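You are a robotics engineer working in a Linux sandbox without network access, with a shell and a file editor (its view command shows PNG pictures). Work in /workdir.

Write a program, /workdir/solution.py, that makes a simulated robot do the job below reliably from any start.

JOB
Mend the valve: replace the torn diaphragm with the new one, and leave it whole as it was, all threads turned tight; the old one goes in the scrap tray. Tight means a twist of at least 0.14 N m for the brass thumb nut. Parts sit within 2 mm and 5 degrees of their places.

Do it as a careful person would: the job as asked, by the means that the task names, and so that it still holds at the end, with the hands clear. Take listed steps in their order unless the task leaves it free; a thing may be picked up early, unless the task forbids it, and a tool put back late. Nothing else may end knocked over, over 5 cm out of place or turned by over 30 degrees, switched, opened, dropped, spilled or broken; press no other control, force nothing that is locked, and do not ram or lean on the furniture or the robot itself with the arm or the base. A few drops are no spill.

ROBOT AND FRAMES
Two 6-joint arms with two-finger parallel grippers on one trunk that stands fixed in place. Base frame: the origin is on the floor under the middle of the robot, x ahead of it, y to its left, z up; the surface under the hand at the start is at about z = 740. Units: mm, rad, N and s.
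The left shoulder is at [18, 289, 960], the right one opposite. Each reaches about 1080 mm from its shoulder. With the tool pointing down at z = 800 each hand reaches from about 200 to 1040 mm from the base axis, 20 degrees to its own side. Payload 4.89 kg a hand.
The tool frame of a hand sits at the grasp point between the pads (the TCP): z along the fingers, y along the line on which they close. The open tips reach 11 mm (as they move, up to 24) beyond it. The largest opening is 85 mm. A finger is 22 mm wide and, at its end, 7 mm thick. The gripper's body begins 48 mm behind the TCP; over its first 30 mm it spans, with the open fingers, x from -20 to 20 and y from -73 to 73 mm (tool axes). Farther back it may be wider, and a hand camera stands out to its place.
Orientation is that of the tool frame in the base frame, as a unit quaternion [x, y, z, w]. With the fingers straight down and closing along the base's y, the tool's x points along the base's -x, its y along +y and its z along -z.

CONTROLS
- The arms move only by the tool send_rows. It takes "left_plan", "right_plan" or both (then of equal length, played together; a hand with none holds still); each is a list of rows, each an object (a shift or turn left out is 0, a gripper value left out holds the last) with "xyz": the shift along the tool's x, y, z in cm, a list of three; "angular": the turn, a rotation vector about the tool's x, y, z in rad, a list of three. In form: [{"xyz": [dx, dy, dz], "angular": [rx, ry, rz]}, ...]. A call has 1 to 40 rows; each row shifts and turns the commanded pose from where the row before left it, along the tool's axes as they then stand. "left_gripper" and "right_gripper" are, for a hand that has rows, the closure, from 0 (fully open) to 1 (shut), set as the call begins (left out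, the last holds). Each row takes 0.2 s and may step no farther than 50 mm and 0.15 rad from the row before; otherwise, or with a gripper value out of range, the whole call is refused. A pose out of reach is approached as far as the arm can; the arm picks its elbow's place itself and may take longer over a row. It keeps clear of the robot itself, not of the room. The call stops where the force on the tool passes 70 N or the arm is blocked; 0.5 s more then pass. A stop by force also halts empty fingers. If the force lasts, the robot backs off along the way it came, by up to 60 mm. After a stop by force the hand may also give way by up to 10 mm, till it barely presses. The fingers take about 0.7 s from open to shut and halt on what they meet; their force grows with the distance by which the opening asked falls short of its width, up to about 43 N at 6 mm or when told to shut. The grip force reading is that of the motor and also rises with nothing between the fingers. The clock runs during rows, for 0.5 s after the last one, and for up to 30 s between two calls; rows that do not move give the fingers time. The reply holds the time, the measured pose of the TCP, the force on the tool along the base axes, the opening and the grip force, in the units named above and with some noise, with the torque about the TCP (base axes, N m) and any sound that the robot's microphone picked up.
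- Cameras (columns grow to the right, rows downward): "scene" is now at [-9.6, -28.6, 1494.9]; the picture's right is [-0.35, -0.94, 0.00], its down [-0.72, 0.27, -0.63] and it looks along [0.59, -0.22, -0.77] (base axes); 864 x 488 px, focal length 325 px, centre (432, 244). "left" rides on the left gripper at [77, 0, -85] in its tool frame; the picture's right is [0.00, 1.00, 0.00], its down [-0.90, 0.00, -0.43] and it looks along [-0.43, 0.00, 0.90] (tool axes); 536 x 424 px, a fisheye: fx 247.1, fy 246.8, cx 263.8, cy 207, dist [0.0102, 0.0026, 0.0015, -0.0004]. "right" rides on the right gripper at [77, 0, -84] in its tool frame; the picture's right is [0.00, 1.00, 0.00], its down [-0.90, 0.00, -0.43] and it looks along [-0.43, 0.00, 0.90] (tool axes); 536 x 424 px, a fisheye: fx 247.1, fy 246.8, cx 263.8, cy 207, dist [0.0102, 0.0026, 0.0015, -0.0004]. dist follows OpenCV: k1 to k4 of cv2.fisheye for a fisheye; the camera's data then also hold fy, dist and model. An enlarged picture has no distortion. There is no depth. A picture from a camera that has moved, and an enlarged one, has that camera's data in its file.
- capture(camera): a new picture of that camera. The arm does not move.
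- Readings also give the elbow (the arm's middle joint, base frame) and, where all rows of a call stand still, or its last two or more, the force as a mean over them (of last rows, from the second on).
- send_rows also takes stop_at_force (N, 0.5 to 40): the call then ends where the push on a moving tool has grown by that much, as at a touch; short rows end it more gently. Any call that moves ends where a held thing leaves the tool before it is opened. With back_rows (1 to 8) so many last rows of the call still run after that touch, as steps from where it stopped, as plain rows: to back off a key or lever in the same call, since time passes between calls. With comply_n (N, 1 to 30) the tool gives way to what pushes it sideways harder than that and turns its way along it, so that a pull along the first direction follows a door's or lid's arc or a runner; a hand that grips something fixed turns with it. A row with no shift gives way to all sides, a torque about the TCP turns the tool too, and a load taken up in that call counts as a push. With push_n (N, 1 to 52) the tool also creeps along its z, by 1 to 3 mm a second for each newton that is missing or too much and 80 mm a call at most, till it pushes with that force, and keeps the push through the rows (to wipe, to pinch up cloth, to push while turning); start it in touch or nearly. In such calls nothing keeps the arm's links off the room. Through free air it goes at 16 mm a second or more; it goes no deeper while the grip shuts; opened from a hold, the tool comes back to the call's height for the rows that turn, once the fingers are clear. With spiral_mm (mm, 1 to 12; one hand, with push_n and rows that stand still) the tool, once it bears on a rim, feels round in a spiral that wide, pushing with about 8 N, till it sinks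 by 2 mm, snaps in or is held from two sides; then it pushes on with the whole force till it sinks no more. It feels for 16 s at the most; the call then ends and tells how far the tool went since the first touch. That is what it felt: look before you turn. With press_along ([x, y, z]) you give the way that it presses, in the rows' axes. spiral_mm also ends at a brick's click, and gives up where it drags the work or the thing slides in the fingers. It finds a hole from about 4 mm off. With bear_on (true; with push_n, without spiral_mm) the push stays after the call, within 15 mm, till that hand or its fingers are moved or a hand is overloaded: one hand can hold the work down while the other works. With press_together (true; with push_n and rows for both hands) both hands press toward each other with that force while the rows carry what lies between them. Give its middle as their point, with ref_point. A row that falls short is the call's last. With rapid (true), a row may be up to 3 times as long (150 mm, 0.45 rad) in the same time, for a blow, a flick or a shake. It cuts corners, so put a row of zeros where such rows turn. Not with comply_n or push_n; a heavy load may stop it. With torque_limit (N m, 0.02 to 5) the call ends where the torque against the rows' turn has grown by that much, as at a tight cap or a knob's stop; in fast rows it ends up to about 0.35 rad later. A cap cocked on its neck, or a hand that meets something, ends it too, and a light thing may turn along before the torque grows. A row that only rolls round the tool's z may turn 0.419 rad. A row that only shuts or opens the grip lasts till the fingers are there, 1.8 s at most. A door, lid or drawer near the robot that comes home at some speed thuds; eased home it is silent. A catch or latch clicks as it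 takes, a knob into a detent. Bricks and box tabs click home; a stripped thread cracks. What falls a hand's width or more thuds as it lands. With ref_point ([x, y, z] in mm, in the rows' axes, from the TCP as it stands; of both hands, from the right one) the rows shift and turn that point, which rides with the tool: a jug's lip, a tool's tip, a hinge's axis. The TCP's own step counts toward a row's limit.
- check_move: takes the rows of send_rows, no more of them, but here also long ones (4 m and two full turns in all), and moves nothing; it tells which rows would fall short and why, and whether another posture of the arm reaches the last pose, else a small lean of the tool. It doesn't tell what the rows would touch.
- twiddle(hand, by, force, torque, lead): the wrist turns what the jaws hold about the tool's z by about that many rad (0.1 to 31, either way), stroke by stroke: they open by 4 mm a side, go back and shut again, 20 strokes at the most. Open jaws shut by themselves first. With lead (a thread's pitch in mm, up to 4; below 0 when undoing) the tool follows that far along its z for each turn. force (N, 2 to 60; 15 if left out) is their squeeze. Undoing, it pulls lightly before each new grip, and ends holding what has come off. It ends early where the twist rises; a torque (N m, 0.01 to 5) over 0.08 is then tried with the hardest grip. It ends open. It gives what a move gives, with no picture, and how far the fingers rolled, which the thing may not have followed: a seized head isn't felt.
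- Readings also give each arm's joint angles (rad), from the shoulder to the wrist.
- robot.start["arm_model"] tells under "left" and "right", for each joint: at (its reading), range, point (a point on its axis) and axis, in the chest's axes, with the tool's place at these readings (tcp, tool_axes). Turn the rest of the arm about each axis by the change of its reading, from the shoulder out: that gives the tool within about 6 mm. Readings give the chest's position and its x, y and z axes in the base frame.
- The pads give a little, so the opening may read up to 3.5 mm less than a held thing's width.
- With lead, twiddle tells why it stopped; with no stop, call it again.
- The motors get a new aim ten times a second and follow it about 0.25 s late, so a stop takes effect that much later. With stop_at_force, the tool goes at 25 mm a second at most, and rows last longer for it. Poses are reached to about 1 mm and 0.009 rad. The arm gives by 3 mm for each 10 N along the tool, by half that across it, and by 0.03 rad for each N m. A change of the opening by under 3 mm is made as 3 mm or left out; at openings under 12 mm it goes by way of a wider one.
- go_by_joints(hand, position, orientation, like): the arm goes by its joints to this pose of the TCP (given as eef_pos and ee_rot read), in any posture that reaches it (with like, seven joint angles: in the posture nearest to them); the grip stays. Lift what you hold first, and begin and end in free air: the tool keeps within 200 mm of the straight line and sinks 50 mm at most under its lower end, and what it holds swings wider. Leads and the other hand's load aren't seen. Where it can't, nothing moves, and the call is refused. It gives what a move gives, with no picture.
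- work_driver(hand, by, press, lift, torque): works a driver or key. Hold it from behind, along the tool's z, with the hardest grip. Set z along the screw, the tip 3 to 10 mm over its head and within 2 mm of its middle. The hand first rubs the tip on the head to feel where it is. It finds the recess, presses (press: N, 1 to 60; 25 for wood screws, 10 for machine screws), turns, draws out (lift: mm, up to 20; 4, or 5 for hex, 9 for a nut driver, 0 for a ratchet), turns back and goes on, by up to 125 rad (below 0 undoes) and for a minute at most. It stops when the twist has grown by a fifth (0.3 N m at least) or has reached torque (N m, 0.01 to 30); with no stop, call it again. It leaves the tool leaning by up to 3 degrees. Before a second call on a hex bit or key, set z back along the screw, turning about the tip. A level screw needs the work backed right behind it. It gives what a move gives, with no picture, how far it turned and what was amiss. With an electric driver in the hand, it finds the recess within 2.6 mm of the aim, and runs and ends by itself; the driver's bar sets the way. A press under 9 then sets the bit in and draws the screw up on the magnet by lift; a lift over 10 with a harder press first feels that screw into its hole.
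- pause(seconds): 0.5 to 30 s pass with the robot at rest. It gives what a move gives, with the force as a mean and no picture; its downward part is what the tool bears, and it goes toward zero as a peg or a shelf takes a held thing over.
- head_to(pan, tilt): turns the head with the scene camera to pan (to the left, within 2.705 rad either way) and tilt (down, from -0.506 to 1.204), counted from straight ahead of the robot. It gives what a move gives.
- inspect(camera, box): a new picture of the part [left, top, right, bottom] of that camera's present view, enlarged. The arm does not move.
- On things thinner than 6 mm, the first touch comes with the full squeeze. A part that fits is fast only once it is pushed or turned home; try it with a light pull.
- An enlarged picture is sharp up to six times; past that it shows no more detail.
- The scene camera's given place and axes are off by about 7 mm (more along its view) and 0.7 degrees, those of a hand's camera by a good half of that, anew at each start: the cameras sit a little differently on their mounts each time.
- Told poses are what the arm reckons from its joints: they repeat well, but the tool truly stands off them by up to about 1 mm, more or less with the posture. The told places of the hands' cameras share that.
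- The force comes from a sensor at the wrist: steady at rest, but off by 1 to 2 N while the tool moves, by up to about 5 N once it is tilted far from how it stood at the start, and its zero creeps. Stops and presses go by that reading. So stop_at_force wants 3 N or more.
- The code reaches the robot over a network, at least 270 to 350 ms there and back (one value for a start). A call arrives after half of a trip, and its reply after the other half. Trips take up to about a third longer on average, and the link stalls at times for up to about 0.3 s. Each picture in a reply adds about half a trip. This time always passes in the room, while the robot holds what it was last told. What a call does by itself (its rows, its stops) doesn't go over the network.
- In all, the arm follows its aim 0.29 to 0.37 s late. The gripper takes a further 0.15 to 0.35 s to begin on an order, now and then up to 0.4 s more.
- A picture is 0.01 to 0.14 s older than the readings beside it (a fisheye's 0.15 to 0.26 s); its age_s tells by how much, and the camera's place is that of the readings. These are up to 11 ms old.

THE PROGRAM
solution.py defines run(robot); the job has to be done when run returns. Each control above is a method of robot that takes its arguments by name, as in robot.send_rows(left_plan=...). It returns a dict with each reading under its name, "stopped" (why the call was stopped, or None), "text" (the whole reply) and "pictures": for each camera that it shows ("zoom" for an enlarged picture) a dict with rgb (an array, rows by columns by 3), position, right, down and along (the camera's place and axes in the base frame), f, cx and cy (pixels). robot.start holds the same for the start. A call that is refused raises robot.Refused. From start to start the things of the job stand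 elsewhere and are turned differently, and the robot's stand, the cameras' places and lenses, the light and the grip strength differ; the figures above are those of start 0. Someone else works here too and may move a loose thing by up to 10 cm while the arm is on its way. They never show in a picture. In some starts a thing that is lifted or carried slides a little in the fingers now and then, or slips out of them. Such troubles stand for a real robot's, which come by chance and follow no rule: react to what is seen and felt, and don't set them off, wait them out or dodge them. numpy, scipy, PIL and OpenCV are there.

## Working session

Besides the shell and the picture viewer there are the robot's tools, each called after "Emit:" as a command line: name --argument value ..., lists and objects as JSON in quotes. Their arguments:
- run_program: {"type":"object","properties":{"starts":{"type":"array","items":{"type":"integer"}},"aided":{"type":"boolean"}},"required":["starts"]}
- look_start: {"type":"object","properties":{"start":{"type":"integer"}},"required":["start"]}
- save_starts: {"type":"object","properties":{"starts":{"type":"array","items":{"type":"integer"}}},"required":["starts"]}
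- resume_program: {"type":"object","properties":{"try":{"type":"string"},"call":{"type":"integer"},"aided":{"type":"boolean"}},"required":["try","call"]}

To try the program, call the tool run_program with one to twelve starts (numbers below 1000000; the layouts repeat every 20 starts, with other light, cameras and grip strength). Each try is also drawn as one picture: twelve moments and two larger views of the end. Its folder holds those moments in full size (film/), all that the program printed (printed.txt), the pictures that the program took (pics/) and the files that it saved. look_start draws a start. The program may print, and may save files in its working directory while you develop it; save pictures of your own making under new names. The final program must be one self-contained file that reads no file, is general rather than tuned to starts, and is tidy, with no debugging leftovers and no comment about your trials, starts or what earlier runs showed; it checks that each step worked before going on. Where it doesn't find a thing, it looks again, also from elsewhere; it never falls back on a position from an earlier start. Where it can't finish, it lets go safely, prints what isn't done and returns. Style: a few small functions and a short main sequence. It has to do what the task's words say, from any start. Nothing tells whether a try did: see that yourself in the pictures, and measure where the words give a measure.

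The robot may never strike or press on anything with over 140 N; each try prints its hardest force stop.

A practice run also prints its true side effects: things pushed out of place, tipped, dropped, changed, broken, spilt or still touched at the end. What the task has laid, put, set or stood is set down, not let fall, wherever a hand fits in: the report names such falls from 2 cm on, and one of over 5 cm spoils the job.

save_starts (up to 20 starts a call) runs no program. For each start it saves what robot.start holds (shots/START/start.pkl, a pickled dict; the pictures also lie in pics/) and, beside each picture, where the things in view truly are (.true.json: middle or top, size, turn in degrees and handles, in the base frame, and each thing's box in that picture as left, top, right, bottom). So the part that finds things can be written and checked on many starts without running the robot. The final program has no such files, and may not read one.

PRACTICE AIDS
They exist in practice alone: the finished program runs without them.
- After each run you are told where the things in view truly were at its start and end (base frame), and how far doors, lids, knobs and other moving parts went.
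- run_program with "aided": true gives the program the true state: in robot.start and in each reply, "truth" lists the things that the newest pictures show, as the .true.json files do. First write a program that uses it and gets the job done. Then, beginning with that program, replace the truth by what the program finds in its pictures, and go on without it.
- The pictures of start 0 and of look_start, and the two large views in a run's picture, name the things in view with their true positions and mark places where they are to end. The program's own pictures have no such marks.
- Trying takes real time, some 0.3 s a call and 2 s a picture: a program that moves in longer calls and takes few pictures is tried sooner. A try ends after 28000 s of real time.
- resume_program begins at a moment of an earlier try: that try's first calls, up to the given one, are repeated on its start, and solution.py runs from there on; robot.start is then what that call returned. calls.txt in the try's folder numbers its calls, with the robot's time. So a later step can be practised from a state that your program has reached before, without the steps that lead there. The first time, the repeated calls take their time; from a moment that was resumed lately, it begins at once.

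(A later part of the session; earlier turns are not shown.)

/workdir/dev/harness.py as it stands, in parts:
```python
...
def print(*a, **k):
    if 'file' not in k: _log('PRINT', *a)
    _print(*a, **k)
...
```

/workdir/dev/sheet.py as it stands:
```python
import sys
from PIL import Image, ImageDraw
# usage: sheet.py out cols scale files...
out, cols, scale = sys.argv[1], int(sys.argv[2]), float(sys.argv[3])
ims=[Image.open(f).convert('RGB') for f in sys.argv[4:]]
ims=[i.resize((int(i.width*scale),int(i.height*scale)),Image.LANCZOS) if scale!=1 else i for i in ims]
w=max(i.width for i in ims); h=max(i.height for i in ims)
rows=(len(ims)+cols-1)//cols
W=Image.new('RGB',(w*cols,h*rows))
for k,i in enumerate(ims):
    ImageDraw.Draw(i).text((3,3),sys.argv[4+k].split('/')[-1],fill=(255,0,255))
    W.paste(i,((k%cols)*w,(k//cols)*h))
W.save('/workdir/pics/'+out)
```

```bash
cd /workdir && cat dev/harness.py; cat dev/s_r.py; cat dev/redo.py; cat dev/sub.py; ls runs
```

```text
# ================================================================ development harness
import time as _time, sys as _sys, pickle as _pickle, traceback as _tb
np.set_printoptions(precision=2, suppress=True, linewidth=220)
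_DEV = dict(truth={}, n=0, clock=0, t0=_time.time(), cell=None, k=0)
_LOG = open('log.txt', 'w')
def _log(*a):
    print(f"[{_DEV['n']:4d} {_DEV['clock']:5.0f}s {_time.time()-_DEV['t0']:5.0f}r]", *a, file=_LOG, flush=True)
_print = print
def print(*a, **k):
    if 'file' not in k: _log('PRINT', *a)
    _print(*a, **k)
_TN = {'cover': 'valve cover', 'front thumb nut': 'brass thumb nut', 'back thumb nut': 'brass thumb nut'}
def _truth(part, near=None):
    n = _TN.get(part.name, part.name)
    c = [t for t in _DEV['truth'] if n in t['name'] and 'centre' in t]
    if not c: return None
    return min(c, key=lambda t: np.linalg.norm(np.array(t['centre']) - near)) if near is not None else c[0]
def _err(part, pose):
    if pose is None: return 'None'
    mid = carried(pose, part.shape.middle + ((0, -5.5, 0) if 'cylinder' in part.name else 0)); t = _truth(part, mid)
    s = f"at {mid} tilt {np.degrees(tilt_of(pose)):.1f} yaw {np.degrees(yaw_of(pose)):.1f}"
    return s + (f" | err {mid - t['centre']} tilt {t.get('tilt')} yaw {t['yaw']}" if t else '')
def _overlay(view, shape, pose, others, tag):
    im = view.picture['rgb'].copy()
    if pose is not None:
        for u, v in seen_edges(view, shape, pose, others)[1]: cv2.circle(im, (int(u * 8), int(v * 8)), 8, (255, 0, 255), -1, cv2.LINE_AA, 3)
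    _DEV['k'] += 1
    cv2.imwrite(f"ov_{_DEV['k']:03d}_{_DEV['n']}_{tag.replace(' ', '_')}.jpg", im[..., ::-1])
class _Robot:
    def __init__(s, r): s._r = r; s.start = r.start; s.Refused = r.Refused; _DEV['truth'] = r.start.get('truth', [])
    def __getattr__(s, k):
        def call(**kw):
            r = getattr(s._r, k)(**kw); _DEV['n'] += 1; _DEV['clock'] = r.get('clock', _DEV['clock']); _DEV['truth'] = r.get('truth', _DEV['truth'])
            h = 'right' if 'right_plan' in kw or kw.get('hand') == 'right' else 'left'
            if 'clock' in r and (r['stopped'] and 'changed by as' not in r['stopped'] or r.get('heard') or _DEV.get('verbose')):
                _log('   call', k, h, np.array(r[h + '_eef_pos']), 'F', r[h + '_contact_force'], 'o', r[h + '_opening'], (r['stopped'] or '')[:70], r.get('heard') or '')
            return r
        return call
def _wrap(name, after):
    f = globals()[name]
    def g(*a, **k):
        try: r = f(*a, **k)
        except (Trouble, Stuck) as e:
            _log(name, 'raised', e); raise
        after(r, *a, **k); return r
    g.__name__ = name
    globals()[name] = g
def _a_agree(r, views, shape, pose, others): _DEV['agree'] = (np.array(r), views, shape, pose, others)
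def _last(tag, save=False):
    r, views, shape, pose, others = _DEV['agree']
    for v in views: _overlay(v, shape, pose, others, tag)
    if save: _pickle.dump([(v.picture, v.pose, v.hand[1], [tuple(q) for q in v.hand[0].prisms]) for v in views] + [pose, [([tuple(q) for q in s.prisms], p) for s, p in others], _DEV['truth']], open(f"dump_{_DEV['k']:03d}.pkl", 'wb'))
    return f"agree {r} ov{_DEV['k']}"
_wrap('agreement', _a_agree)
_wrap('calibrate', lambda r, cell, arm, t: _log('calibrate', arm.name, t.pose[:3, 3], f"{np.degrees(yaw_of(t.pose)):.2f}", arm.mount[:3, 3], _last('calib')))
_wrap('recognise_standing', lambda r, kit, t, views, place: _log('standing', t.name, place, _err(t, r), _last(t.name)))
_wrap('recognise_part', lambda r, kit, t, views, place: _log('recognise', t.name, place, _err(t, r), _last('rec ' + t.name, True)))
_wrap('confirm', lambda r, kit, t, views: _log('confirm', t.name, len(views), _err(t, _DEV['agree'][3]), r, _last('conf ' + t.name, not r or _DEV.get('dump'))))
_wrap('check_hold', lambda r, arm: _log('hold', arm.load.name, carried(arm.hold, arm.load.shape.middle), f"lean {np.degrees(lean_of(arm.hold)):.1f}", _err(arm.load, arm.pose @ arm.hold).split('|')[-1], r, _last('hold ' + arm.load.name, not r or _DEV.get('dump'))))
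_wrap('take', lambda r, arm, part, tool, w: _log('take', part.name, carried(arm.hold, part.shape.middle), f"lean {np.degrees(lean_of(arm.hold)):.1f} o {arm.opening}"))
_wrap('best_grasp', lambda r, cell, p, arms: _log('grasp', p.name, r[0].name, r[1][:3, 3], np.degrees(r[0].coordinates(r[1])[3:]), r[2]))
_wrap('lower', lambda r, arm, tool, b, f: _log('lower', arm.load.name, f"{r:.2f}", 'xy', (arm.pose - tool)[:2, 3], 'F', arm.force))
_wrap('insert', lambda r, arm, seat: _log('inserted', _err(arm.load, seat)))
_wrap('turn_nut', lambda r, kit, arm, nut, way, sq, **o: _log('stroke', way, f"o {arm.opening} F {arm.force - r}", _err(nut, nut.pose).split('|')[-1]))
for _n in ('take_off', 'throw_away', 'put_in', 'check_in', 'screw_on', 'tighten'):
    _wrap(_n, lambda r, cell, p, _n=_n: (_log('=====', _n, p.name, _err(p, p.pose)), _save(cell)))
def _save(cell):
    _pickle.dump(dict(poses={t.name: t.pose for t in cell.kit.things}, mounts=[a.mount for a in cell.arms], riders=len(cell.kit.riders), start=_DEV['start']), open(f"state_{_DEV['n']}.pkl", 'wb'))
def _restore(cell, path):
    d = _pickle.load(open(path, 'rb'))
    for t in cell.kit.things: t.pose = d['poses'][t.name]
    for a, m in zip(cell.arms, d['mounts']): a.mount = m
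    if not d['riders']: cell.kit.riders.clear()
def _resume(robot, path, start=None):
    d = _pickle.load(open(path, 'rb'))
    robot.start = _DEV['start'] = d.get('start') or _pickle.load(open(f'/workdir/shots/{start}/start.pkl', 'rb'))
    cell = Cell(robot); _restore(cell, path)
    r = robot.pause(seconds=0.5)
    for a in cell.arms: a.note(r)
    return cell
def _steps(cell, a, b=None):
    for step, part in plan(cell.kit)[a:b]: step(cell, part)
_run = run
def run(robot):
    _DEV['start'] = dict(robot.start)
    try:
        (globals().get('_scenario') or _run)(_Robot(robot))
    except Exception:
        _log(_tb.format_exc()[-900:])
    _log('end')
_DEV['verbose']=True
def _scenario(robot):
    cell=Cell(robot)
    _send=Arm.send
    def send(self,rows,opening=None,**o):
        if opening is not None: o[f"{self.name}_gripper"]=0.0
        c=self.robot.check_move(**{f"{self.name}_plan":rows}); _log(c['text'][:400])
        r=self.robot.send_rows(**{f"{self.name}_plan":rows},**o); self.note(r); _log(len(rows),r['text'][:200], r[f'{self.name}_joint angles'])
    Arm.send=send
    R=cell.arms[1]
    for a in cell.arms: a.move(a.home)
    for p,h in (((670,-25,880),0),((670,25,880),0.35)):
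        t=viewpoint(cell,R,np.array(p,float),0,h); _log(t[:3,3],R.coordinates(t))
        try: travel(cell,R,t,85)
        except Trouble as e: _log(e)
        R.send([{}])
"""re-run confirm / hold fits on dumps: redo.py run [filter]"""
from vt import *
import os,re
G=load_src(); globals().update(G)
def load_dump(f):
    d=pickle.load(open(f,'rb')); pose,others,truth=d[-3:]
    views=[]
    for pic,vp,hp,hpr in d[:-3]:
        v=View(pic,np.eye(4),(Shape(*[Prism(*q) for q in hpr]),hp)); v.pose=vp; views.append(v)
    others=[(Shape(*[Prism(*q) for q in pr]),p) for pr,p in others]
    k=f[-7:-4]; tag=os.path.basename(glob.glob(os.path.dirname(f)+f'/ov_{k}_*')[0])[:-4].split('_',3)[2:]
    kind=tag[0] if tag[0] in('hold','conf','rec') else tag[1].split('_')[0]
    name=os.path.basename(glob.glob(os.path.dirname(f)+f'/ov_{k}_*')[0])[:-4].split('_',4)[4].replace('_',' ')
    return views,pose,others,truth,kind,name
TN={'cover':'valve cover','front thumb nut':'brass thumb nut','back thumb nut':'brass thumb nut'}
def err(part,pose,truth):
    mid=carried(pose,part.shape.middle+((0,-5.5,0) if 'cyl' in part.name else 0))
    c=[t for t in truth if TN.get(part.name,part.name) in t['name'] and 'centre' in t]
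    return mid-min(c,key=lambda t:np.linalg.norm(mid-t['centre']))['centre'] if c else None
if __name__=='__main__':
    kit=Kit(); ims=[]
    for f in sorted(sum([glob.glob(f'/workdir/runs/{r}*/dump_*.pkl') for r in sys.argv[1].split(',')],[])):
        views,pose,others,truth,kind,name=load_dump(f)
        if len(sys.argv)>2 and not re.search(sys.argv[2],kind+' '+name+' '+f): continue
        part=next(t for t in kit.things if t.name==name); e0=err(part,pose,truth)
        if kind=='conf':
            part.pose=pose; kit.bodies=lambda *a: others; ok=confirm(kit,part,views); p=part.pose if ok else pose
        elif kind=='hold':
            class A: pass
            a=A(); a.load=part; a.pose=views[0].hand[1]; a.hold=np.linalg.inv(a.pose)@pose; a.look_at=lambda *x: views[0]; ok=check_hold(a); p=a.pose@a.hold
        else: continue
        print(f[14:17],f[-7:-4],kind,name,ok,'old',e0,'new',err(part,p,truth),f"tilt {np.degrees(tilt_of(p)):.1f} yaw {np.degrees(yaw_of(p)):.1f}",np.array(agreement(views,part.shape,p,others)))
        ims.append(overlay(G,views[0],part.shape,p,1,others))
    if ims: sheet(ims[:15],5,size=330)
def sub(f,a,b,n=1):
    f='/workdir/'+f
    s=open(f).read(); assert a in s,(f,a); open(f,'w').write(s.replace(a,b) if n==0 else s.replace(a,b,n))
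def cut(f,a,b,new):
    f='/workdir/'+f; s=open(f).read(); i=s.index(a); j=s.index(b,i); open(f,'w').write(s[:i]+new+s[j:])
002_start0
003_start0
004_start0
005_start0
006_start0
007_start0
008_start0
009_start0
009_start10
009_start2
009_start3
009_start5
009_start6
009_start7
009_start9
010_start0
010_start10
010_start2
010_start3
010_start5
010_start6
010_start7
010_start9
011_start0
011_start29
011_start4
012_start0
013_start0
014_start0
015_start0
016_start4
017_start4
018_start4
019_start4
020_start4
021_start4
022_start4
023_start0
023_start1
023_start2
023_start3
023_start5
023_start6
023_start7
023_start8
024_start5
```

```bash
cd /workdir && cut -c1-210 runs/023_start3/log.txt | grep -v stroke | head -130
```

```text
[   5     9s    35r] standing valve [758.66 165.12 750.  ] None agree [0.29 0.24] ov2
[   5     9s    48r] standing valve [674.92  30.22 750.  ] at [664.91  -4.06 813.5 ] tilt 0.0 yaw -0.3 | err [ -5.09  -4.06 -48.5 ] tilt 0 yaw -90.0 agree [0.69 0.72] ov4
[  21    61s    90r] calibrate right [669.44  -1.18 740.02] -0.47 [ 1.18  1.88 -0.31] agree [0.86 0.85] ov9
[  37    99s   124r] calibrate left [670.28  -0.46 740.23] 0.13 [ 4.15 -2.63  0.56] agree [0.88 0.81] ov14
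[  41   109s   134r] standing leaflet [894.24   5.14 883.  ] at [908.66 -69.34 872.75] tilt 60.0 yaw -1.8 | err [-18.34   1.66  -0.25] tilt 0 yaw -92.0 agree [0.74 0.53] ov16
[  41   109s   136r] standing scrap tray [ 706.66 -306.65  750.  ] at [ 719.68 -298.69  757.5 ] tilt 0.0 yaw 0.0 agree [0.84 0.72] ov18
[  41   109s   137r] standing piston rest [758.25 169.76 750.  ] at [759.73 170.44 746.  ] tilt 0.0 yaw -0.0 agree [0.96 0.98] ov20
[  54   142s   168r] recognise new diaphragm [641.6  116.26 749.82] at [639.35 114.04 746.89] tilt 1.3 yaw 141.0 | err [ 0.35  0.04 -0.11] tilt 0 yaw -178.0 agree [0.91 0.89] ov23
[  54   142s   168r] grasp front thumb nut left [651.24  18.5  899.08] [-30.   0.   0.] 22
[  57   152s   176r] confirm front thumb nut 1 at [651.35  18.36 879.73] tilt 0.0 yaw -0.3 | err [ 0.35 -0.64  0.73] tilt 0 yaw -90.0 True agree [0.94 0.91] ov24
[ 104   277s   336r] take front thumb nut [ 0.19  0.   19.47] lean 0.2 o 20.4
[ 109   282s   348r] hold front thumb nut [-0.14 -0.43 19.98] lean -0.9  err [-0.05  0.44  0.14] tilt 0 yaw -114.0 True agree [0.99 0.96] ov25
[ 111   291s   359r] lower front thumb nut 0.11 xy [-0.05 -0.02] F [0.9 0.9 1.1]
[ 116   295s   366r] confirm front thumb nut 1 at [549.43  -0.93 747.5 ] tilt 0.0 yaw -0.1 | err [0.43 0.07 0.5 ] tilt 0 yaw -114.0 True agree [0.99 0.96] ov26
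[ 116   295s   366r] ===== take_off front thumb nut at [549.43  -0.93 747.5 ] tilt 0.0 yaw -0.1 | err [0.43 0.07 0.5 ] tilt 0 yaw -114.0
[ 116   295s   366r] grasp back thumb nut left [689.33 -19.42 899.08] [-30.   0.   0.] 22
[ 119   303s   373r] confirm back thumb nut 1 at [689.39 -19.52 879.73] tilt 0.0 yaw -4.1 | err [ 0.39 -0.52  0.73] tilt 0 yaw -90.0 True agree [0.97 1.  ] ov27
[ 166   428s   522r] take back thumb nut [-0.06  0.   18.47] lean 0.2 o 20.4
[ 171   433s   532r] hold back thumb nut [-1.37 -0.52 19.61] lean -0.6  err [ 0.29  0.46 -0.73] tilt 0 yaw -118.0 True agree [0.93 0.96] ov28
[ 173   441s   541r] lower back thumb nut -0.41 xy [0.81 0.8 ] F [0.9 0.5 1.2]
[ 178   446s   547r] confirm back thumb nut 1 at [ 591.51 -100.49  747.5 ] tilt 0.0 yaw 1.3 | err [ 0.51 -0.49  0.5 ] tilt 0 yaw -118.0 True agree [0.98 1.  ] ov29
[ 178   446s   547r] ===== take_off back thumb nut at [ 591.51 -100.49  747.5 ] tilt 0.0 yaw 1.3 | err [ 0.51 -0.49  0.5 ] tilt 0 yaw -118.0
[ 178   446s   547r] grasp cover left [670.28  -0.46 874.96] [0.13 0.   0.  ] 56
[ 181   453s   553r] confirm cover 1 at [670.46  -0.66 862.48] tilt 0.0 yaw 0.1 | err [ 0.46 -0.66  0.48] tilt 0 yaw -90.0 True agree [0.99 0.98] ov30
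[ 183   460s   564r] take cover [ 0.44 -0.   12.92] lean 0.0 o 55.9
[ 188   467s   579r] hold cover [ 0.52 -0.5  13.01] lean -0.1  err [ 0.54 -0.17  0.25] tilt 1 yaw -90.0 True agree [0.95 0.98] ov31
[ 190   476s   586r] lower cover -0.02 xy [ 0.52 -0.35] F [ 0.7 -0.1  1.4]
[ 195   481s   592r] confirm cover 1 at [530.95  79.31 750.25] tilt 0.0 yaw 0.2 | err [ 0.95 -0.69  0.25] tilt 0 yaw -90.0 True agree [1.   0.99] ov32
[ 195   481s   592r] ===== take_off cover at [530.95  79.31 750.25] tilt 0.0 yaw 0.2 | err [ 0.95 -0.69  0.25] tilt 0 yaw -90.0
[ 195   481s   592r] grasp air cylinder left [670.28  -0.46 845.96] [-89.87   0.     0.  ] 56
[ 198   486s   596r] confirm air cylinder 1 at [670.22  -5.84 837.23] tilt 0.0 yaw 0.1 | err [0.22 0.16 0.23] tilt 0 yaw -90.0 True agree [1.   0.88] ov33
[ 200   493s   604r] take air cylinder [0.71 0.   9.36] lean -0.3 o 55.9
[ 205   502s   622r] hold air cylinder [ 0.54 -0.5   9.45] lean -0.4  err [-0.2   0.01  0.18] tilt 0 yaw -90.0 True agree [0.91 0.93] ov34
[ 207   510s   631r] lower air cylinder 0.07 xy [ 0.12 -0.17] F [ 1.2  0.4 -1.8]
[ 212   514s   636r] confirm air cylinder 1 at [510.88 -86.55 755.  ] tilt 0.0 yaw 0.1 | err [-0.12 -0.55  0.  ] tilt 0 yaw -90.0 True agree [1.   0.93] ov35
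[ 212   514s   636r] ===== take_off air cylinder at [510.88 -86.55 755.  ] tilt 0.0 yaw 0.1 | err [-0.12 -0.55  0.  ] tilt 0 yaw -90.0
[ 212   514s   636r] grasp guide plate left [670.28  -0.46 832.96] [0.13 0.   0.  ] 56
[ 215   521s   642r] confirm guide plate 1 at [670.5   -0.52 816.23] tilt 0.0 yaw 0.2 | err [ 0.5  -0.52  0.23] tilt 0 yaw -90.0 True agree [0.91 0.98] ov36
[ 217   528s   647r] take guide plate [-0.2  -0.   17.37] lean 0.0 o 55.9
[ 222   537s   660r] hold guide plate [-0.08 -0.49 17.13] lean 0.1  err [ 0.12 -0.76  0.5 ] tilt 0 yaw -90.0 True agree [0.87 0.82] ov37
[ 224   545s   666r] lower guide plate 0.37 xy [-0.22 -0.33] F [ 1.6 -0.4  1. ]
[ 229   550s   671r] confirm guide plate 1 at [ 610.6  -180.21  746.  ] tilt 0.0 yaw 0.2 | err [ 0.6  -0.21  0.  ] tilt 0 yaw -90.0 True agree [0.88 0.88] ov38
[ 229   550s   671r] ===== take_off guide plate at [ 610.6  -180.21  746.  ] tilt 0.0 yaw 0.2 | err [ 0.6  -0.21  0.  ] tilt 0 yaw -90.0
[ 229   550s   671r] grasp thrust pad left [670.28  -0.46 836.88] [-30.   0.   0.] 26
[ 232   554s   676r] confirm thrust pad 1 at [670.18  -0.68 817.23] tilt 0.0 yaw -2.1 | err [ 0.18 -0.68  0.23] tilt 0 yaw -90.0 True agree [0.89 0.9 ] ov39
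[ 234   562s   681r] take thrust pad [ 0.92 -0.   19.06] lean 0.0 o 25.5
[ 239   570s   694r] hold thrust pad [ 0.63 -0.5  19.88] lean 0.2  err [ 0.41 -0.57  0.02] tilt 0 yaw -90.0 True agree [0.98 0.89] ov40
[ 241   579s   701r] lower thrust pad -0.31 xy [0.37 0.3 ] F [1.3 0.4 1. ]
[ 246   583s   707r] confirm thrust pad 1 at [590.46 159.87 747.  ] tilt 0.0 yaw -3.2 | err [ 0.46 -0.13  0.  ] tilt 0 yaw -90.0 True agree [0.98 0.86] ov41
[ 246   583s   707r] ===== take_off thrust pad at [590.46 159.87 747.  ] tilt 0.0 yaw -3.2 | err [ 0.46 -0.13  0.  ] tilt 0 yaw -90.0
[ 246   583s   707r] grasp torn diaphragm right [670.28  -0.46 836.28] [-15.   0.   0.] 12
[ 250   596s   716r] confirm torn diaphragm 1 at [669.51  -0.68 814.08] tilt 0.0 yaw -0.6 | err [-0.49 -0.68  0.08] tilt 0 yaw -90.0 True agree [0.93 1.  ] ov42
[ 252   603s   720r] take torn diaphragm [-0.8  -0.   22.82] lean -0.1 o 11.5
[ 256   613s   731r] confirm scrap tray 1 at [ 718.83 -301.54  757.5 ] tilt 0.0 yaw -0.5 | err [-1.17 -1.54  0.5 ] tilt 0 yaw -90.0 True agree [0.88 0.86] ov43
[ 258   613s   734r] hold torn diaphragm [-1.49 -0.42 23.5 ] lean 0.8  err [-0.55 -1.39 -0.58] tilt 0 yaw -91.0 True agree [0.95 0.74] ov44
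[ 260   622s   741r] lower torn diaphragm -0.48 xy [0.77 0.52] F [ 0.4 -0.3  1.1]
[ 265   626s   746r] confirm torn diaphragm 1 at [ 718.95 -301.03  750.85] tilt 0.0 yaw -1.4 | err [-1.05 -1.03 -0.15] tilt 0 yaw -91.0 True agree [0.97 0.91] ov45
[ 265   626s   746r] ===== throw_away torn diaphragm at [ 718.95 -301.03  750.85] tilt 0.0 yaw -1.4 | err [-1.05 -1.03 -0.15] tilt 0 yaw -91.0
[ 265   626s   746r] grasp new diaphragm left [639.35 114.04 769.09] [-15.   0.   0.] 12
[ 269   638s   755r] confirm new diaphragm 1 at [639.4  113.88 746.89] tilt 0.0 yaw -1.0 | err [ 0.4  -0.12 -0.11] tilt 0 yaw -178.0 True agree [0.95 0.9 ] ov46
[ 272   646s   759r] PRINT Trying again: the fingers missed the new diaphragm.
[ 282   667s   780r] recognise new diaphragm [639.4  113.88 746.89] None agree [0.07 0.  ] ov49
[ 295   701s   808r] recognise new diaphragm [686.25 158.01 751.12] at [689.99 159.16 747.13] tilt 0.5 yaw -62.9 | err [-0.01 -0.84  0.13] tilt 0 yaw 175.0 agree [0.94 0.9 ] ov52
[ 295   701s   808r] grasp new diaphragm left [689.99 159.16 769.33] [-15.   0.   0.] 12
[ 298   711s   816r] confirm new diaphragm 1 at [689.71 159.07 747.13] tilt 0.0 yaw -1.0 | err [-0.29 -0.93  0.13] tilt 0 yaw 175.0 True agree [0.97 0.91] ov53
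[ 300   718s   821r] take new diaphragm [-1.01  0.   22.67] lean 0.3 o 11.5
[ 304   726s   831r] hold new diaphragm [-1.33 -0.52 23.32] lean 1.0  err [ 0.21 -1.29 -0.11] tilt 0 yaw 161.0 True agree [0.95 0.24] ov54
[ 306   734s   839r] lower new diaphragm 1.68 xy [0.77 0.23] F [0.9 0.3 0.7]
[ 306   734s   839r] inserted at [670.28  -0.46 814.08] tilt 0.0 yaw -14.9 | err [-0.72 -1.46 -1.92] tilt 1 yaw 162.0
[ 314   747s   852r] confirm new diaphragm 2 at [670.72   0.06 815.23] tilt 3.7 yaw -16.8 | err [0.72 0.06 0.23] tilt 4 yaw 162.0 True agree [0.93 0.96] ov56
[ 314   747s   852r] ===== put_in new diaphragm at [670.72   0.06 815.23] tilt 3.7 yaw -16.8 | err [0.72 0.06 0.23] tilt 4 yaw 162.0
[ 314   747s   852r] grasp thrust pad left [590.46 159.87 766.64] [-15.   0.   0.] 26
[ 317   753s   858r] confirm thrust pad 1 at [590.67 160.03 747.  ] tilt 0.0 yaw -3.4 | err [0.67 0.03 0.  ] tilt 0 yaw -90.0 True agree [0.89 0.88] ov57
[ 319   761s   862r] take thrust pad [-1.11  0.   19.2 ] lean 0.1 o 25.2
[ 323   768s   874r] hold thrust pad [-1.4  -0.52 19.65] lean 0.3  err [ 1.33 -0.74 -0.42] tilt 0 yaw -102.0 True agree [0.98 0.91] ov58
[ 327   780s   887r] lower thrust pad 1.61 xy [-0.38 -0.13] F [ 0.3 -2.2  0.6]
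[ 327   780s   887r] inserted at [671.06   0.35 817.23] tilt 0.0 yaw -14.9 | err [ 1.06 -0.65 -2.77] tilt 0 yaw -102.0
[ 335   793s   899r] confirm thrust pad 2 at [670.22  -0.33 817.98] tilt 3.6 yaw -16.7 | err [ 0.22 -0.33 -0.02] tilt 3 yaw -102.0 True agree [0.95 0.86] ov60
[ 335   793s   899r] ===== put_in thrust pad at [670.22  -0.33 817.98] tilt 3.6 yaw -16.7 | err [ 0.22 -0.33 -0.02] tilt 3 yaw -102.0
[ 335   793s   899r] grasp guide plate left [ 610.6  -180.21  762.73] [0.23 0.   0.  ] 56
[ 338   799s   904r] confirm guide plate 1 at [ 610.56 -179.95  746.  ] tilt 0.0 yaw 0.4 | err [0.56 0.05 0.  ] tilt 0 yaw -90.0 True agree [0.87 0.88] ov61
[ 340   806s   909r] take guide plate [-0.03 -0.   16.8 ] lean -0.1 o 55.9
[ 344   813s   920r] hold guide plate [-0.22 -0.5  16.68] lean 0.0  err [ 0.25 -0.63  0.1 ] tilt 0 yaw -90.0 True agree [0.86 0.91] ov62
[ 348   828s   933r] lower guide plate 0.09 xy [0.03 0.19] F [0.8 1.1 1.1]
[ 348   828s   933r] inserted at [670.28  -0.46 816.23] tilt 0.0 yaw 0.1 | err [ 0.28 -1.46  0.23] tilt 0 yaw -90.0
[ 356   840s   945r] confirm guide plate 2 at [670.22   0.15 816.59] tilt 0.1 yaw -0.3 | err [ 0.22 -0.85  0.59] tilt 0 yaw -90.0 True agree [0.95 0.98] ov64
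[ 356   840s   945r] ===== put_in guide plate at [670.22   0.15 816.59] tilt 0.1 yaw -0.3 | err [ 0.22 -0.85  0.59] tilt 0 yaw -90.0
[ 356   840s   945r] grasp air cylinder left [510.87 -81.05 763.73] [-89.92   0.     0.  ] 56
[ 359   845s   949r] confirm air cylinder 1 at [510.95 -86.51 755.  ] tilt 0.0 yaw 0.1 | err [-0.05 -0.51  0.  ] tilt 0 yaw -90.0 True agree [1.   0.92] ov65
[ 361   852s   954r] take air cylinder [0.11 0.   8.9 ] lean -0.1 o 55.9
[ 365   859s   967r] hold air cylinder [ 0.26 -0.49  8.7 ] lean -0.1  err [ 0.24 -0.2   0.51] tilt 0 yaw -90.0 True agree [0.89 0.93] ov66
[ 369   872s   986r] lower air cylinder -0.04 xy [-0.14 -0.2 ] F [ 0.7  1.5 -1.9]
[ 369   872s   986r] inserted at [670.3   -5.96 837.23] tilt 0.0 yaw 0.1 | err [-0.7   0.04  0.23] tilt 0 yaw -90.0
[ 377   887s  1001r] confirm air cylinder 2 at [670.78  -6.15 837.44] tilt 0.1 yaw 0.1 | err [-0.22 -0.15  0.44] tilt 0 yaw -90.0 True agree [1.   0.89] ov68
[ 377   887s  1001r] ===== put_in air cylinder at [670.78  -6.15 837.44] tilt 0.1 yaw 0.1 | err [-0.22 -0.15  0.44] tilt 0 yaw -90.0
[ 383   899s  1010r] confirm piston 2 at [671.41  -0.62 844.33] tilt 0.3 yaw -4.0 | err [ 0.41 -0.62 -0.67] tilt 0 yaw -90.0 True agree [0.91 0.81] ov70
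[ 383   899s  1010r] ===== put_in piston at [671.41  -0.62 844.33] tilt 0.3 yaw -4.0 | err [ 0.41 -0.62 -0.67] tilt 0 yaw -90.0
[ 383   899s  1010r] ===== check_in piston at [671.41  -0.62 844.33] tilt 0.3 yaw -4.0 | err [ 0.41 -0.62 -0.67] tilt 0 yaw -90.0
[ 389   911s  1020r] grasp cover left [530.95  79.31 762.73] [0.23 0.   0.  ] 56
[ 392   917s  1025r] confirm cover 1 at [530.87  79.11 750.25] tilt 0.0 yaw 0.2 | err [ 0.87 -0.89  0.25] tilt 0 yaw -90.0 True agree [1.   0.99] ov73
[ 394   924s  1030r] take cover [-0.42 -0.   12.45] lean 0.2 o 55.9
[ 398   931s  1041r] hold cover [-0.29 -0.46 12.35] lean 0.1  err [0.65 0.   0.29] tilt 0 yaw -90.0 True agree [0.94 0.99] ov74
[ 402   942s  1067r] lower cover 9.07 xy [ 0.79 -0.18] F [0.  1.3 1.8]
[ 409   956s  1097r] lower cover 0.17 xy [ 0.28 -0.32] F [0.5 0.4 0.2]
[ 409   956s  1097r] inserted at [670.28  -0.46 862.48] tilt 0.0 yaw 0.1 | err [ 0.28 -0.46  0.48] tilt 0 yaw -90.0
[ 417   968s  1110r] confirm cover 2 at [670.08  -0.32 862.86] tilt 0.5 yaw 0.2 | err [ 0.08 -0.32  0.86] tilt 0 yaw -90.0 True agree [0.98 0.88] ov76
[ 417   968s  1110r] ===== put_in cover at [670.08  -0.32 862.86] tilt 0.5 yaw 0.2 | err [ 0.08 -0.32  0.86] tilt 0 yaw -90.0
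[ 417   968s  1110r] grasp front thumb nut left [549.43  -0.93 766.85] [-30.   0.   0.] 22
[ 420   973s  1114r] confirm front thumb nut 1 at [549.61  -1.45 747.5 ] tilt 0.0 yaw 1.2 | err [ 0.61 -0.45  0.5 ] tilt 0 yaw -114.0 True agree [0.97 0.93] ov77
[ 422   980s  1118r] take front thumb nut [-0.48  0.   19.6 ] lean 0.3 o 21.8
[ 426   990s  1130r] hold front thumb nut [-0.99 -0.54 20.16] lean -0.1  err [ 0.44  0.37 -0.92] tilt 0 yaw 50.0 True agree [1.   0.96] ov78
[ 428   996s  1134r] lower front thumb nut -0.79 xy [0.03 1.03] F [0.7 1.6 0.2]
[ 428   996s  1134r] inserted at [651.24  18.5  884.73] tilt 0.0 yaw 165.1 | err [ 0.24 -0.5   0.73] tilt 0 yaw 54.0
[ 437  1018s  1154r] confirm front thumb nut 2 at [651.03  18.71 883.9 ] tilt 0.9 yaw 168.2 | err [ 0.03 -0.29 -0.1 ] tilt 0 yaw 103.0 True agree [0.98 0.91] ov80
[ 467  1097s  1236r]    call send_rows left [651.2  18.9 899.3] F [1.6, 0.1, -0.1] o 21.5 stopped in row 14 (left hand): the torque grew by the amount asked; th 
[ 475  1114s  1252r] confirm front thumb nut 2 at [651.2   18.64 880.09] tilt 1.0 yaw -3.5 | err [ 0.2  -0.36  1.09] tilt 0 yaw 52.0 True agree [0.96 0.95] ov82
[ 475  1114s  1252r] ===== screw_on front thumb nut at [651.2   18.64 880.09] tilt 1.0 yaw -3.5 | err [ 0.2  -0.36  1.09] tilt 0 yaw 52.0
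[ 475  1114s  1252r] grasp back thumb nut left [ 591.51 -100.49  766.85] [-30.   0.   0.] 22
[ 478  1120s  1257r] confirm back thumb nut 1 at [ 591.95 -101.1   747.5 ] tilt 0.0 yaw -0.3 | err [ 0.95 -1.1   0.5 ] tilt 0 yaw -118.0 True agree [0.99 0.92] ov83
[ 480  1127s  1261r] take back thumb nut [ 0.31  0.   19.4 ] lean 0.3 o 21.8
[ 484  1137s  1276r] hold back thumb nut [ 0.49 -0.52 19.65] lean -0.4  err [ 0.08  0.08 -0.27] tilt 0 yaw 47.0 True agree [0.99 0.96] ov84
[ 486  1143s  1282r] lower back thumb nut -0.88 xy [-0.15  1.1 ] F [0.8 0.6 1.3]
[ 486  1143s  1282r] inserted at [689.33 -19.42 884.73] tilt 0.0 yaw 165.1 | err [ 0.33 -0.42  0.73] tilt 0 yaw 48.0
[ 495  1165s  1304r] confirm back thumb nut 2 at [689.34 -19.41 883.89] tilt 0.6 yaw 165.5 | err [ 0.34 -0.41 -0.11] tilt 0 yaw 94.0 True agree [0.99 0.97] ov86
[ 525  1247s  1387r]    call send_rows left [689.1 -18.9 899.2] F [0.9, 0.3, -0.1] o 21.5 stopped in row 14 (left hand): the torque grew by the amount asked; th 
[ 533  1264s  1402r] confirm back thumb nut 2 at [689.24 -19.36 879.82] tilt 0.7 yaw -0.2 | err [ 0.24 -0.36  0.82] tilt 0 yaw 57.0 True agree [0.95 0.98] ov88
[ 533  1264s  1402r] ===== screw_on back thumb nut at [689.24 -19.36 879.82] tilt 0.7 yaw -0.2 | err [ 0.24 -0.36  0.82] tilt 0 yaw 57.0
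[ 537  1288s  1438r]    call twiddle left [651.4  19.4 900.5] F [1.4, 0.5, 0.3] o 33.3 the twist at the wrist rose to the torque asked for 
[ 539  1291s  1440r] ===== tighten front thumb nut at [651.2   18.64 880.09] tilt 1.0 yaw -3.5 | err [ 0.2  -0.36  1.09] tilt 0 yaw 32.0
[ 543  1316s  1484r]    call twiddle left [689.4 -19.  899.7] F [1.7, 0.4, 0.0] o 33.7 the twist at the wrist rose to the torque asked for 
```

```bash
cd /workdir && cat dev/vt.py; python3 - <<'E'
import pickle,json
d=json.load(open('shots/0/pics/000_scene.true.json')) if 0 else None
import glob
print(glob.glob('shots/0/*'), glob.glob('shots/0/pics/*'))
for f in glob.glob('shots/0/pics/*scene*true*'):
    d=json.load(open(f))
    for t in (d if isinstance(d,list) else d.get('things',d)): print(t)
E
```

```text
import sys, json, pickle, time
import numpy as np, cv2
from PIL import Image
np.set_printoptions(precision=2, suppress=True, linewidth=200)
import glob
def load_src(*names):
    g={}
    src=''.join(open(f).read() for f in sorted(glob.glob('/workdir/src/*.py')) if not names or f.split('/')[-1][0] in names)
    exec(compile(src,'src','exec'),g); return g
def load_pic(path):
    d=json.load(open(path.replace('.png','.json')))
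    for k in ('position','right','down','along'): d[k]=np.array(d[k],float)
    d['rgb']=np.array(Image.open(path).convert('RGB')); return d
def overlay(G, view, shape, pose, scale=2, others=(), crop=True, img=None, col=(255,0,255)):
    im=cv2.resize(view.picture['rgb'],None,fx=scale,fy=scale,interpolation=cv2.INTER_CUBIC) if img is None else img
    _,px,_=G['seen_edges'](view,shape,pose,others)
    for u,v in (px+0.5)*scale-0.5: cv2.circle(im,(int(u*8),int(v*8)),8,col,-1,cv2.LINE_AA,3)
    if crop and len(px):
        a=np.maximum((px.min(0)-12)*scale,0).astype(int); b=((px.max(0)+12)*scale).astype(int); im=im[a[1]:b[1],a[0]:b[0]]
    return im
def sheet(ims, cols, name='a.png', size=None):
    if size: ims=[cv2.resize(i,None,fx=size/max(i.shape[:2]),fy=size/max(i.shape[:2]),interpolation=cv2.INTER_AREA) for i in ims]
    w=max(i.shape[1] for i in ims); h=max(i.shape[0] for i in ims); rows=-(-len(ims)//cols)
    W=np.zeros((h*rows,w*cols,3),np.uint8)
    for k,i in enumerate(ims): W[(k//cols)*h:(k//cols)*h+i.shape[0],(k%cols)*w:(k%cols)*w+i.shape[1]]=i
    Image.fromarray(W).save('/workdir/pics/'+name)
['shots/0/start.pkl', 'shots/0/pics'] ['shots/0/pics/000_scene.png', 'shots/0/pics/000_left.json', 'shots/0/pics/000_left.png', 'shots/0/pics/000_scene.json', 'shots/0/pics/000_scene.true.json', 'shots/0/pics/000_right.true.json', 'shots/0/pics/000_right.png', 'shots/0/pics/000_left.true.json', 'shots/0/pics/000_right.json']
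{'name': 'new diaphragm', 'centre': [648.0, 33.0, 747.0], 'size': [40.0, 40.0, 14.0], 'yaw': 39.0, 'tilt': 0, 'foot_top_z': [740.0, 754.0], 'box': [329, 252, 343, 264]}
{'name': 'guide plate', 'centre': [570.0, -50.0, 816.0], 'size': [56.0, 56.0, 12.0], 'yaw': -90.0, 'tilt': 0, 'foot_top_z': [810.0, 822.0], 'box': [357, 256, 378, 265]}
{'name': 'air cylinder', 'centre': [570.0, -56.0, 837.0], 'size': [67.0, 56.0, 30.0], 'yaw': -90.0, 'tilt': 0, 'foot_top_z': [822.0, 852.0], 'box': [355, 242, 379, 262]}
{'name': 'valve cover', 'centre': [570.0, -50.0, 862.0], 'size': [56.0, 56.0, 20.0], 'yaw': -90.0, 'tilt': 0, 'foot_top_z': [852.0, 872.0], 'box': [349, 231, 376, 255]}
{'name': 'brass thumb nut', 'centre': [551.0, -31.0, 879.0], 'size': [22.0, 22.0, 15.0], 'yaw': -90.0, 'tilt': 0, 'foot_top_z': [872.0, 887.0], 'box': [351, 240, 360, 249]}
{'name': 'brass thumb nut', 'centre': [589.0, -69.0, 879.0], 'size': [22.0, 22.0, 15.0], 'yaw': -90.0, 'tilt': 0, 'foot_top_z': [872.0, 887.0], 'box': [362, 226, 371, 234]}
{'name': 'scrap', 'top': [620.0, -350.0, 744.0], 'size': [122.0, 82.0], 'yaw': -90.0}
{'name': 'scrap tray', 'centre': [620.0, -350.0, 757.0], 'size': [140.0, 100.0, 35.0], 'yaw': -90.0, 'tilt': 0, 'foot_top_z': [740.0, 775.0], 'box': [433, 207, 487, 245]}
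{'name': 'leaflet', 'centre': [826.0, -26.0, 873.0], 'size': [420.0, 193.0, 265.0], 'yaw': -98.0, 'tilt': 0, 'foot_top_z': [740.0, 1005.0], 'box': [247, 123, 412, 245]}
```

```bash
cd /workdir && ls runs/023_start*/ov_*tray* | head -20; python3 dev/sheet.py a.png 3 1 $(ls runs/023_start3/ov_*conf*tray* runs/023_start7/ov_*conf*tray* runs/023_start1/ov_*conf*tray* | head -3); grep -h "tray" runs/023_start*/log.txt | cut -c1-200
```

```text
runs/023_start0/ov_017_41_scrap_tray.jpg
runs/023_start0/ov_018_41_scrap_tray.jpg
runs/023_start0/ov_050_266_conf_scrap_tray.jpg
runs/023_start1/ov_017_41_scrap_tray.jpg
runs/023_start1/ov_018_41_scrap_tray.jpg
runs/023_start1/ov_065_367_conf_scrap_tray.jpg
runs/023_start1/ov_066_372_scrap_tray.jpg
runs/023_start1/ov_067_372_scrap_tray.jpg
runs/023_start1/ov_068_376_conf_scrap_tray.jpg
runs/023_start1/ov_069_381_scrap_tray.jpg
runs/023_start1/ov_070_381_scrap_tray.jpg
runs/023_start1/ov_071_385_conf_scrap_tray.jpg
runs/023_start1/ov_072_390_scrap_tray.jpg
runs/023_start1/ov_073_390_scrap_tray.jpg
runs/023_start2/ov_017_41_scrap_tray.jpg
runs/023_start2/ov_018_41_scrap_tray.jpg
runs/023_start2/ov_043_264_conf_scrap_tray.jpg
runs/023_start3/ov_017_41_scrap_tray.jpg
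runs/023_start3/ov_018_41_scrap_tray.jpg
runs/023_start3/ov_043_256_conf_scrap_tray.jpg
[  41   102s   129r] standing scrap tray [ 646.76 -323.69  750.  ] at [ 618.33 -347.33  757.5 ] tilt 0.0 yaw -0.3 agree [0.73 0.53] ov18
[ 266   650s   803r] confirm scrap tray 1 at [ 620.53 -349.02  757.5 ] tilt 0.0 yaw 0.1 | err [0.53 0.98 0.5 ] tilt 0 yaw -90.0 True agree [0.72 0.84] ov50
[  41   107s   136r] standing scrap tray [ 817.53 -263.93  750.  ] at [ 819.19 -249.98  757.5 ] tilt 0.0 yaw 0.4 agree [0.85 0.81] ov18
[ 367   900s   981r] confirm scrap tray 1 at [ 820.52 -249.18  757.5 ] tilt 0.0 yaw 0.4 | err [0.52 0.82 0.5 ] tilt 0 yaw -90.0 False agree [0.5  0.88] ov65
[ 372   915s  1000r] standing scrap tray [ 808.02 -269.59  750.  ] at [ 819.58 -249.69  757.5 ] tilt 0.0 yaw 0.2 agree [0.71 0.69] ov67
[ 376   931s  1017r] confirm scrap tray 1 at [ 819.98 -249.29  757.5 ] tilt 0.0 yaw 0.4 | err [-0.02  0.71  0.5 ] tilt 0 yaw -90.0 False agree [0.49 0.9 ] ov68
[ 381   946s  1034r] standing scrap tray [ 807.97 -267.78  750.  ] at [ 819.55 -249.87  757.5 ] tilt 0.0 yaw 0.1 agree [0.72 0.69] ov70
[ 385   961s  1049r] confirm scrap tray 1 at [ 820.12 -249.29  757.5 ] tilt 0.0 yaw 0.3 | err [0.12 0.71 0.5 ] tilt 0 yaw -90.0 False agree [0.51 0.91] ov71
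[ 390   976s  1067r] standing scrap tray [ 809.29 -277.74  750.  ] at [ 819.6  -249.92  757.5 ] tilt 0.0 yaw 0.2 agree [0.71 0.67] ov73
[ 390   976s  1067r] throw_away raised the scrap tray is nowhere to be seen
[ 390   976s  1067r] PRINT Stopped: the scrap tray is nowhere to be seen.
[  41   103s   143r] standing scrap tray [ 688.62 -314.44  750.  ] at [ 671.32 -347.66  757.5 ] tilt 0.0 yaw 3.5 agree [0.74 0.66] ov18
[ 264   603s   712r] confirm scrap tray 1 at [ 673.62 -351.15  757.5 ] tilt 0.0 yaw 2.7 | err [ 3.62 -1.15  0.5 ] tilt 0 yaw -90.0 False agree [0.4  0.85] ov43
    return np.all(np.abs(local(kit.tray.pose, part.place)) < (38, 58, 28))
[  41   109s   136r] standing scrap tray [ 706.66 -306.65  750.  ] at [ 719.68 -298.69  757.5 ] tilt 0.0 yaw 0.0 agree [0.84 0.72] ov18
[ 256   613s   731r] confirm scrap tray 1 at [ 718.83 -301.54  757.5 ] tilt 0.0 yaw -0.5 | err [-1.17 -1.54  0.5 ] tilt 0 yaw -90.0 True agree [0.88 0.86] ov43
[  41   104s   144r] standing scrap tray [ 750.99 -359.97  750.  ] at [ 767.76 -348.63  757.5 ] tilt 0.0 yaw -0.5 agree [0.76 0.66] ov18
[ 250   565s   689r] confirm scrap tray 1 at [ 769.56 -350.46  757.5 ] tilt 0.0 yaw -0.2 | err [-0.44 -0.46  0.5 ] tilt 0 yaw -90.0 True agree [0.82 0.86] ov43
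```

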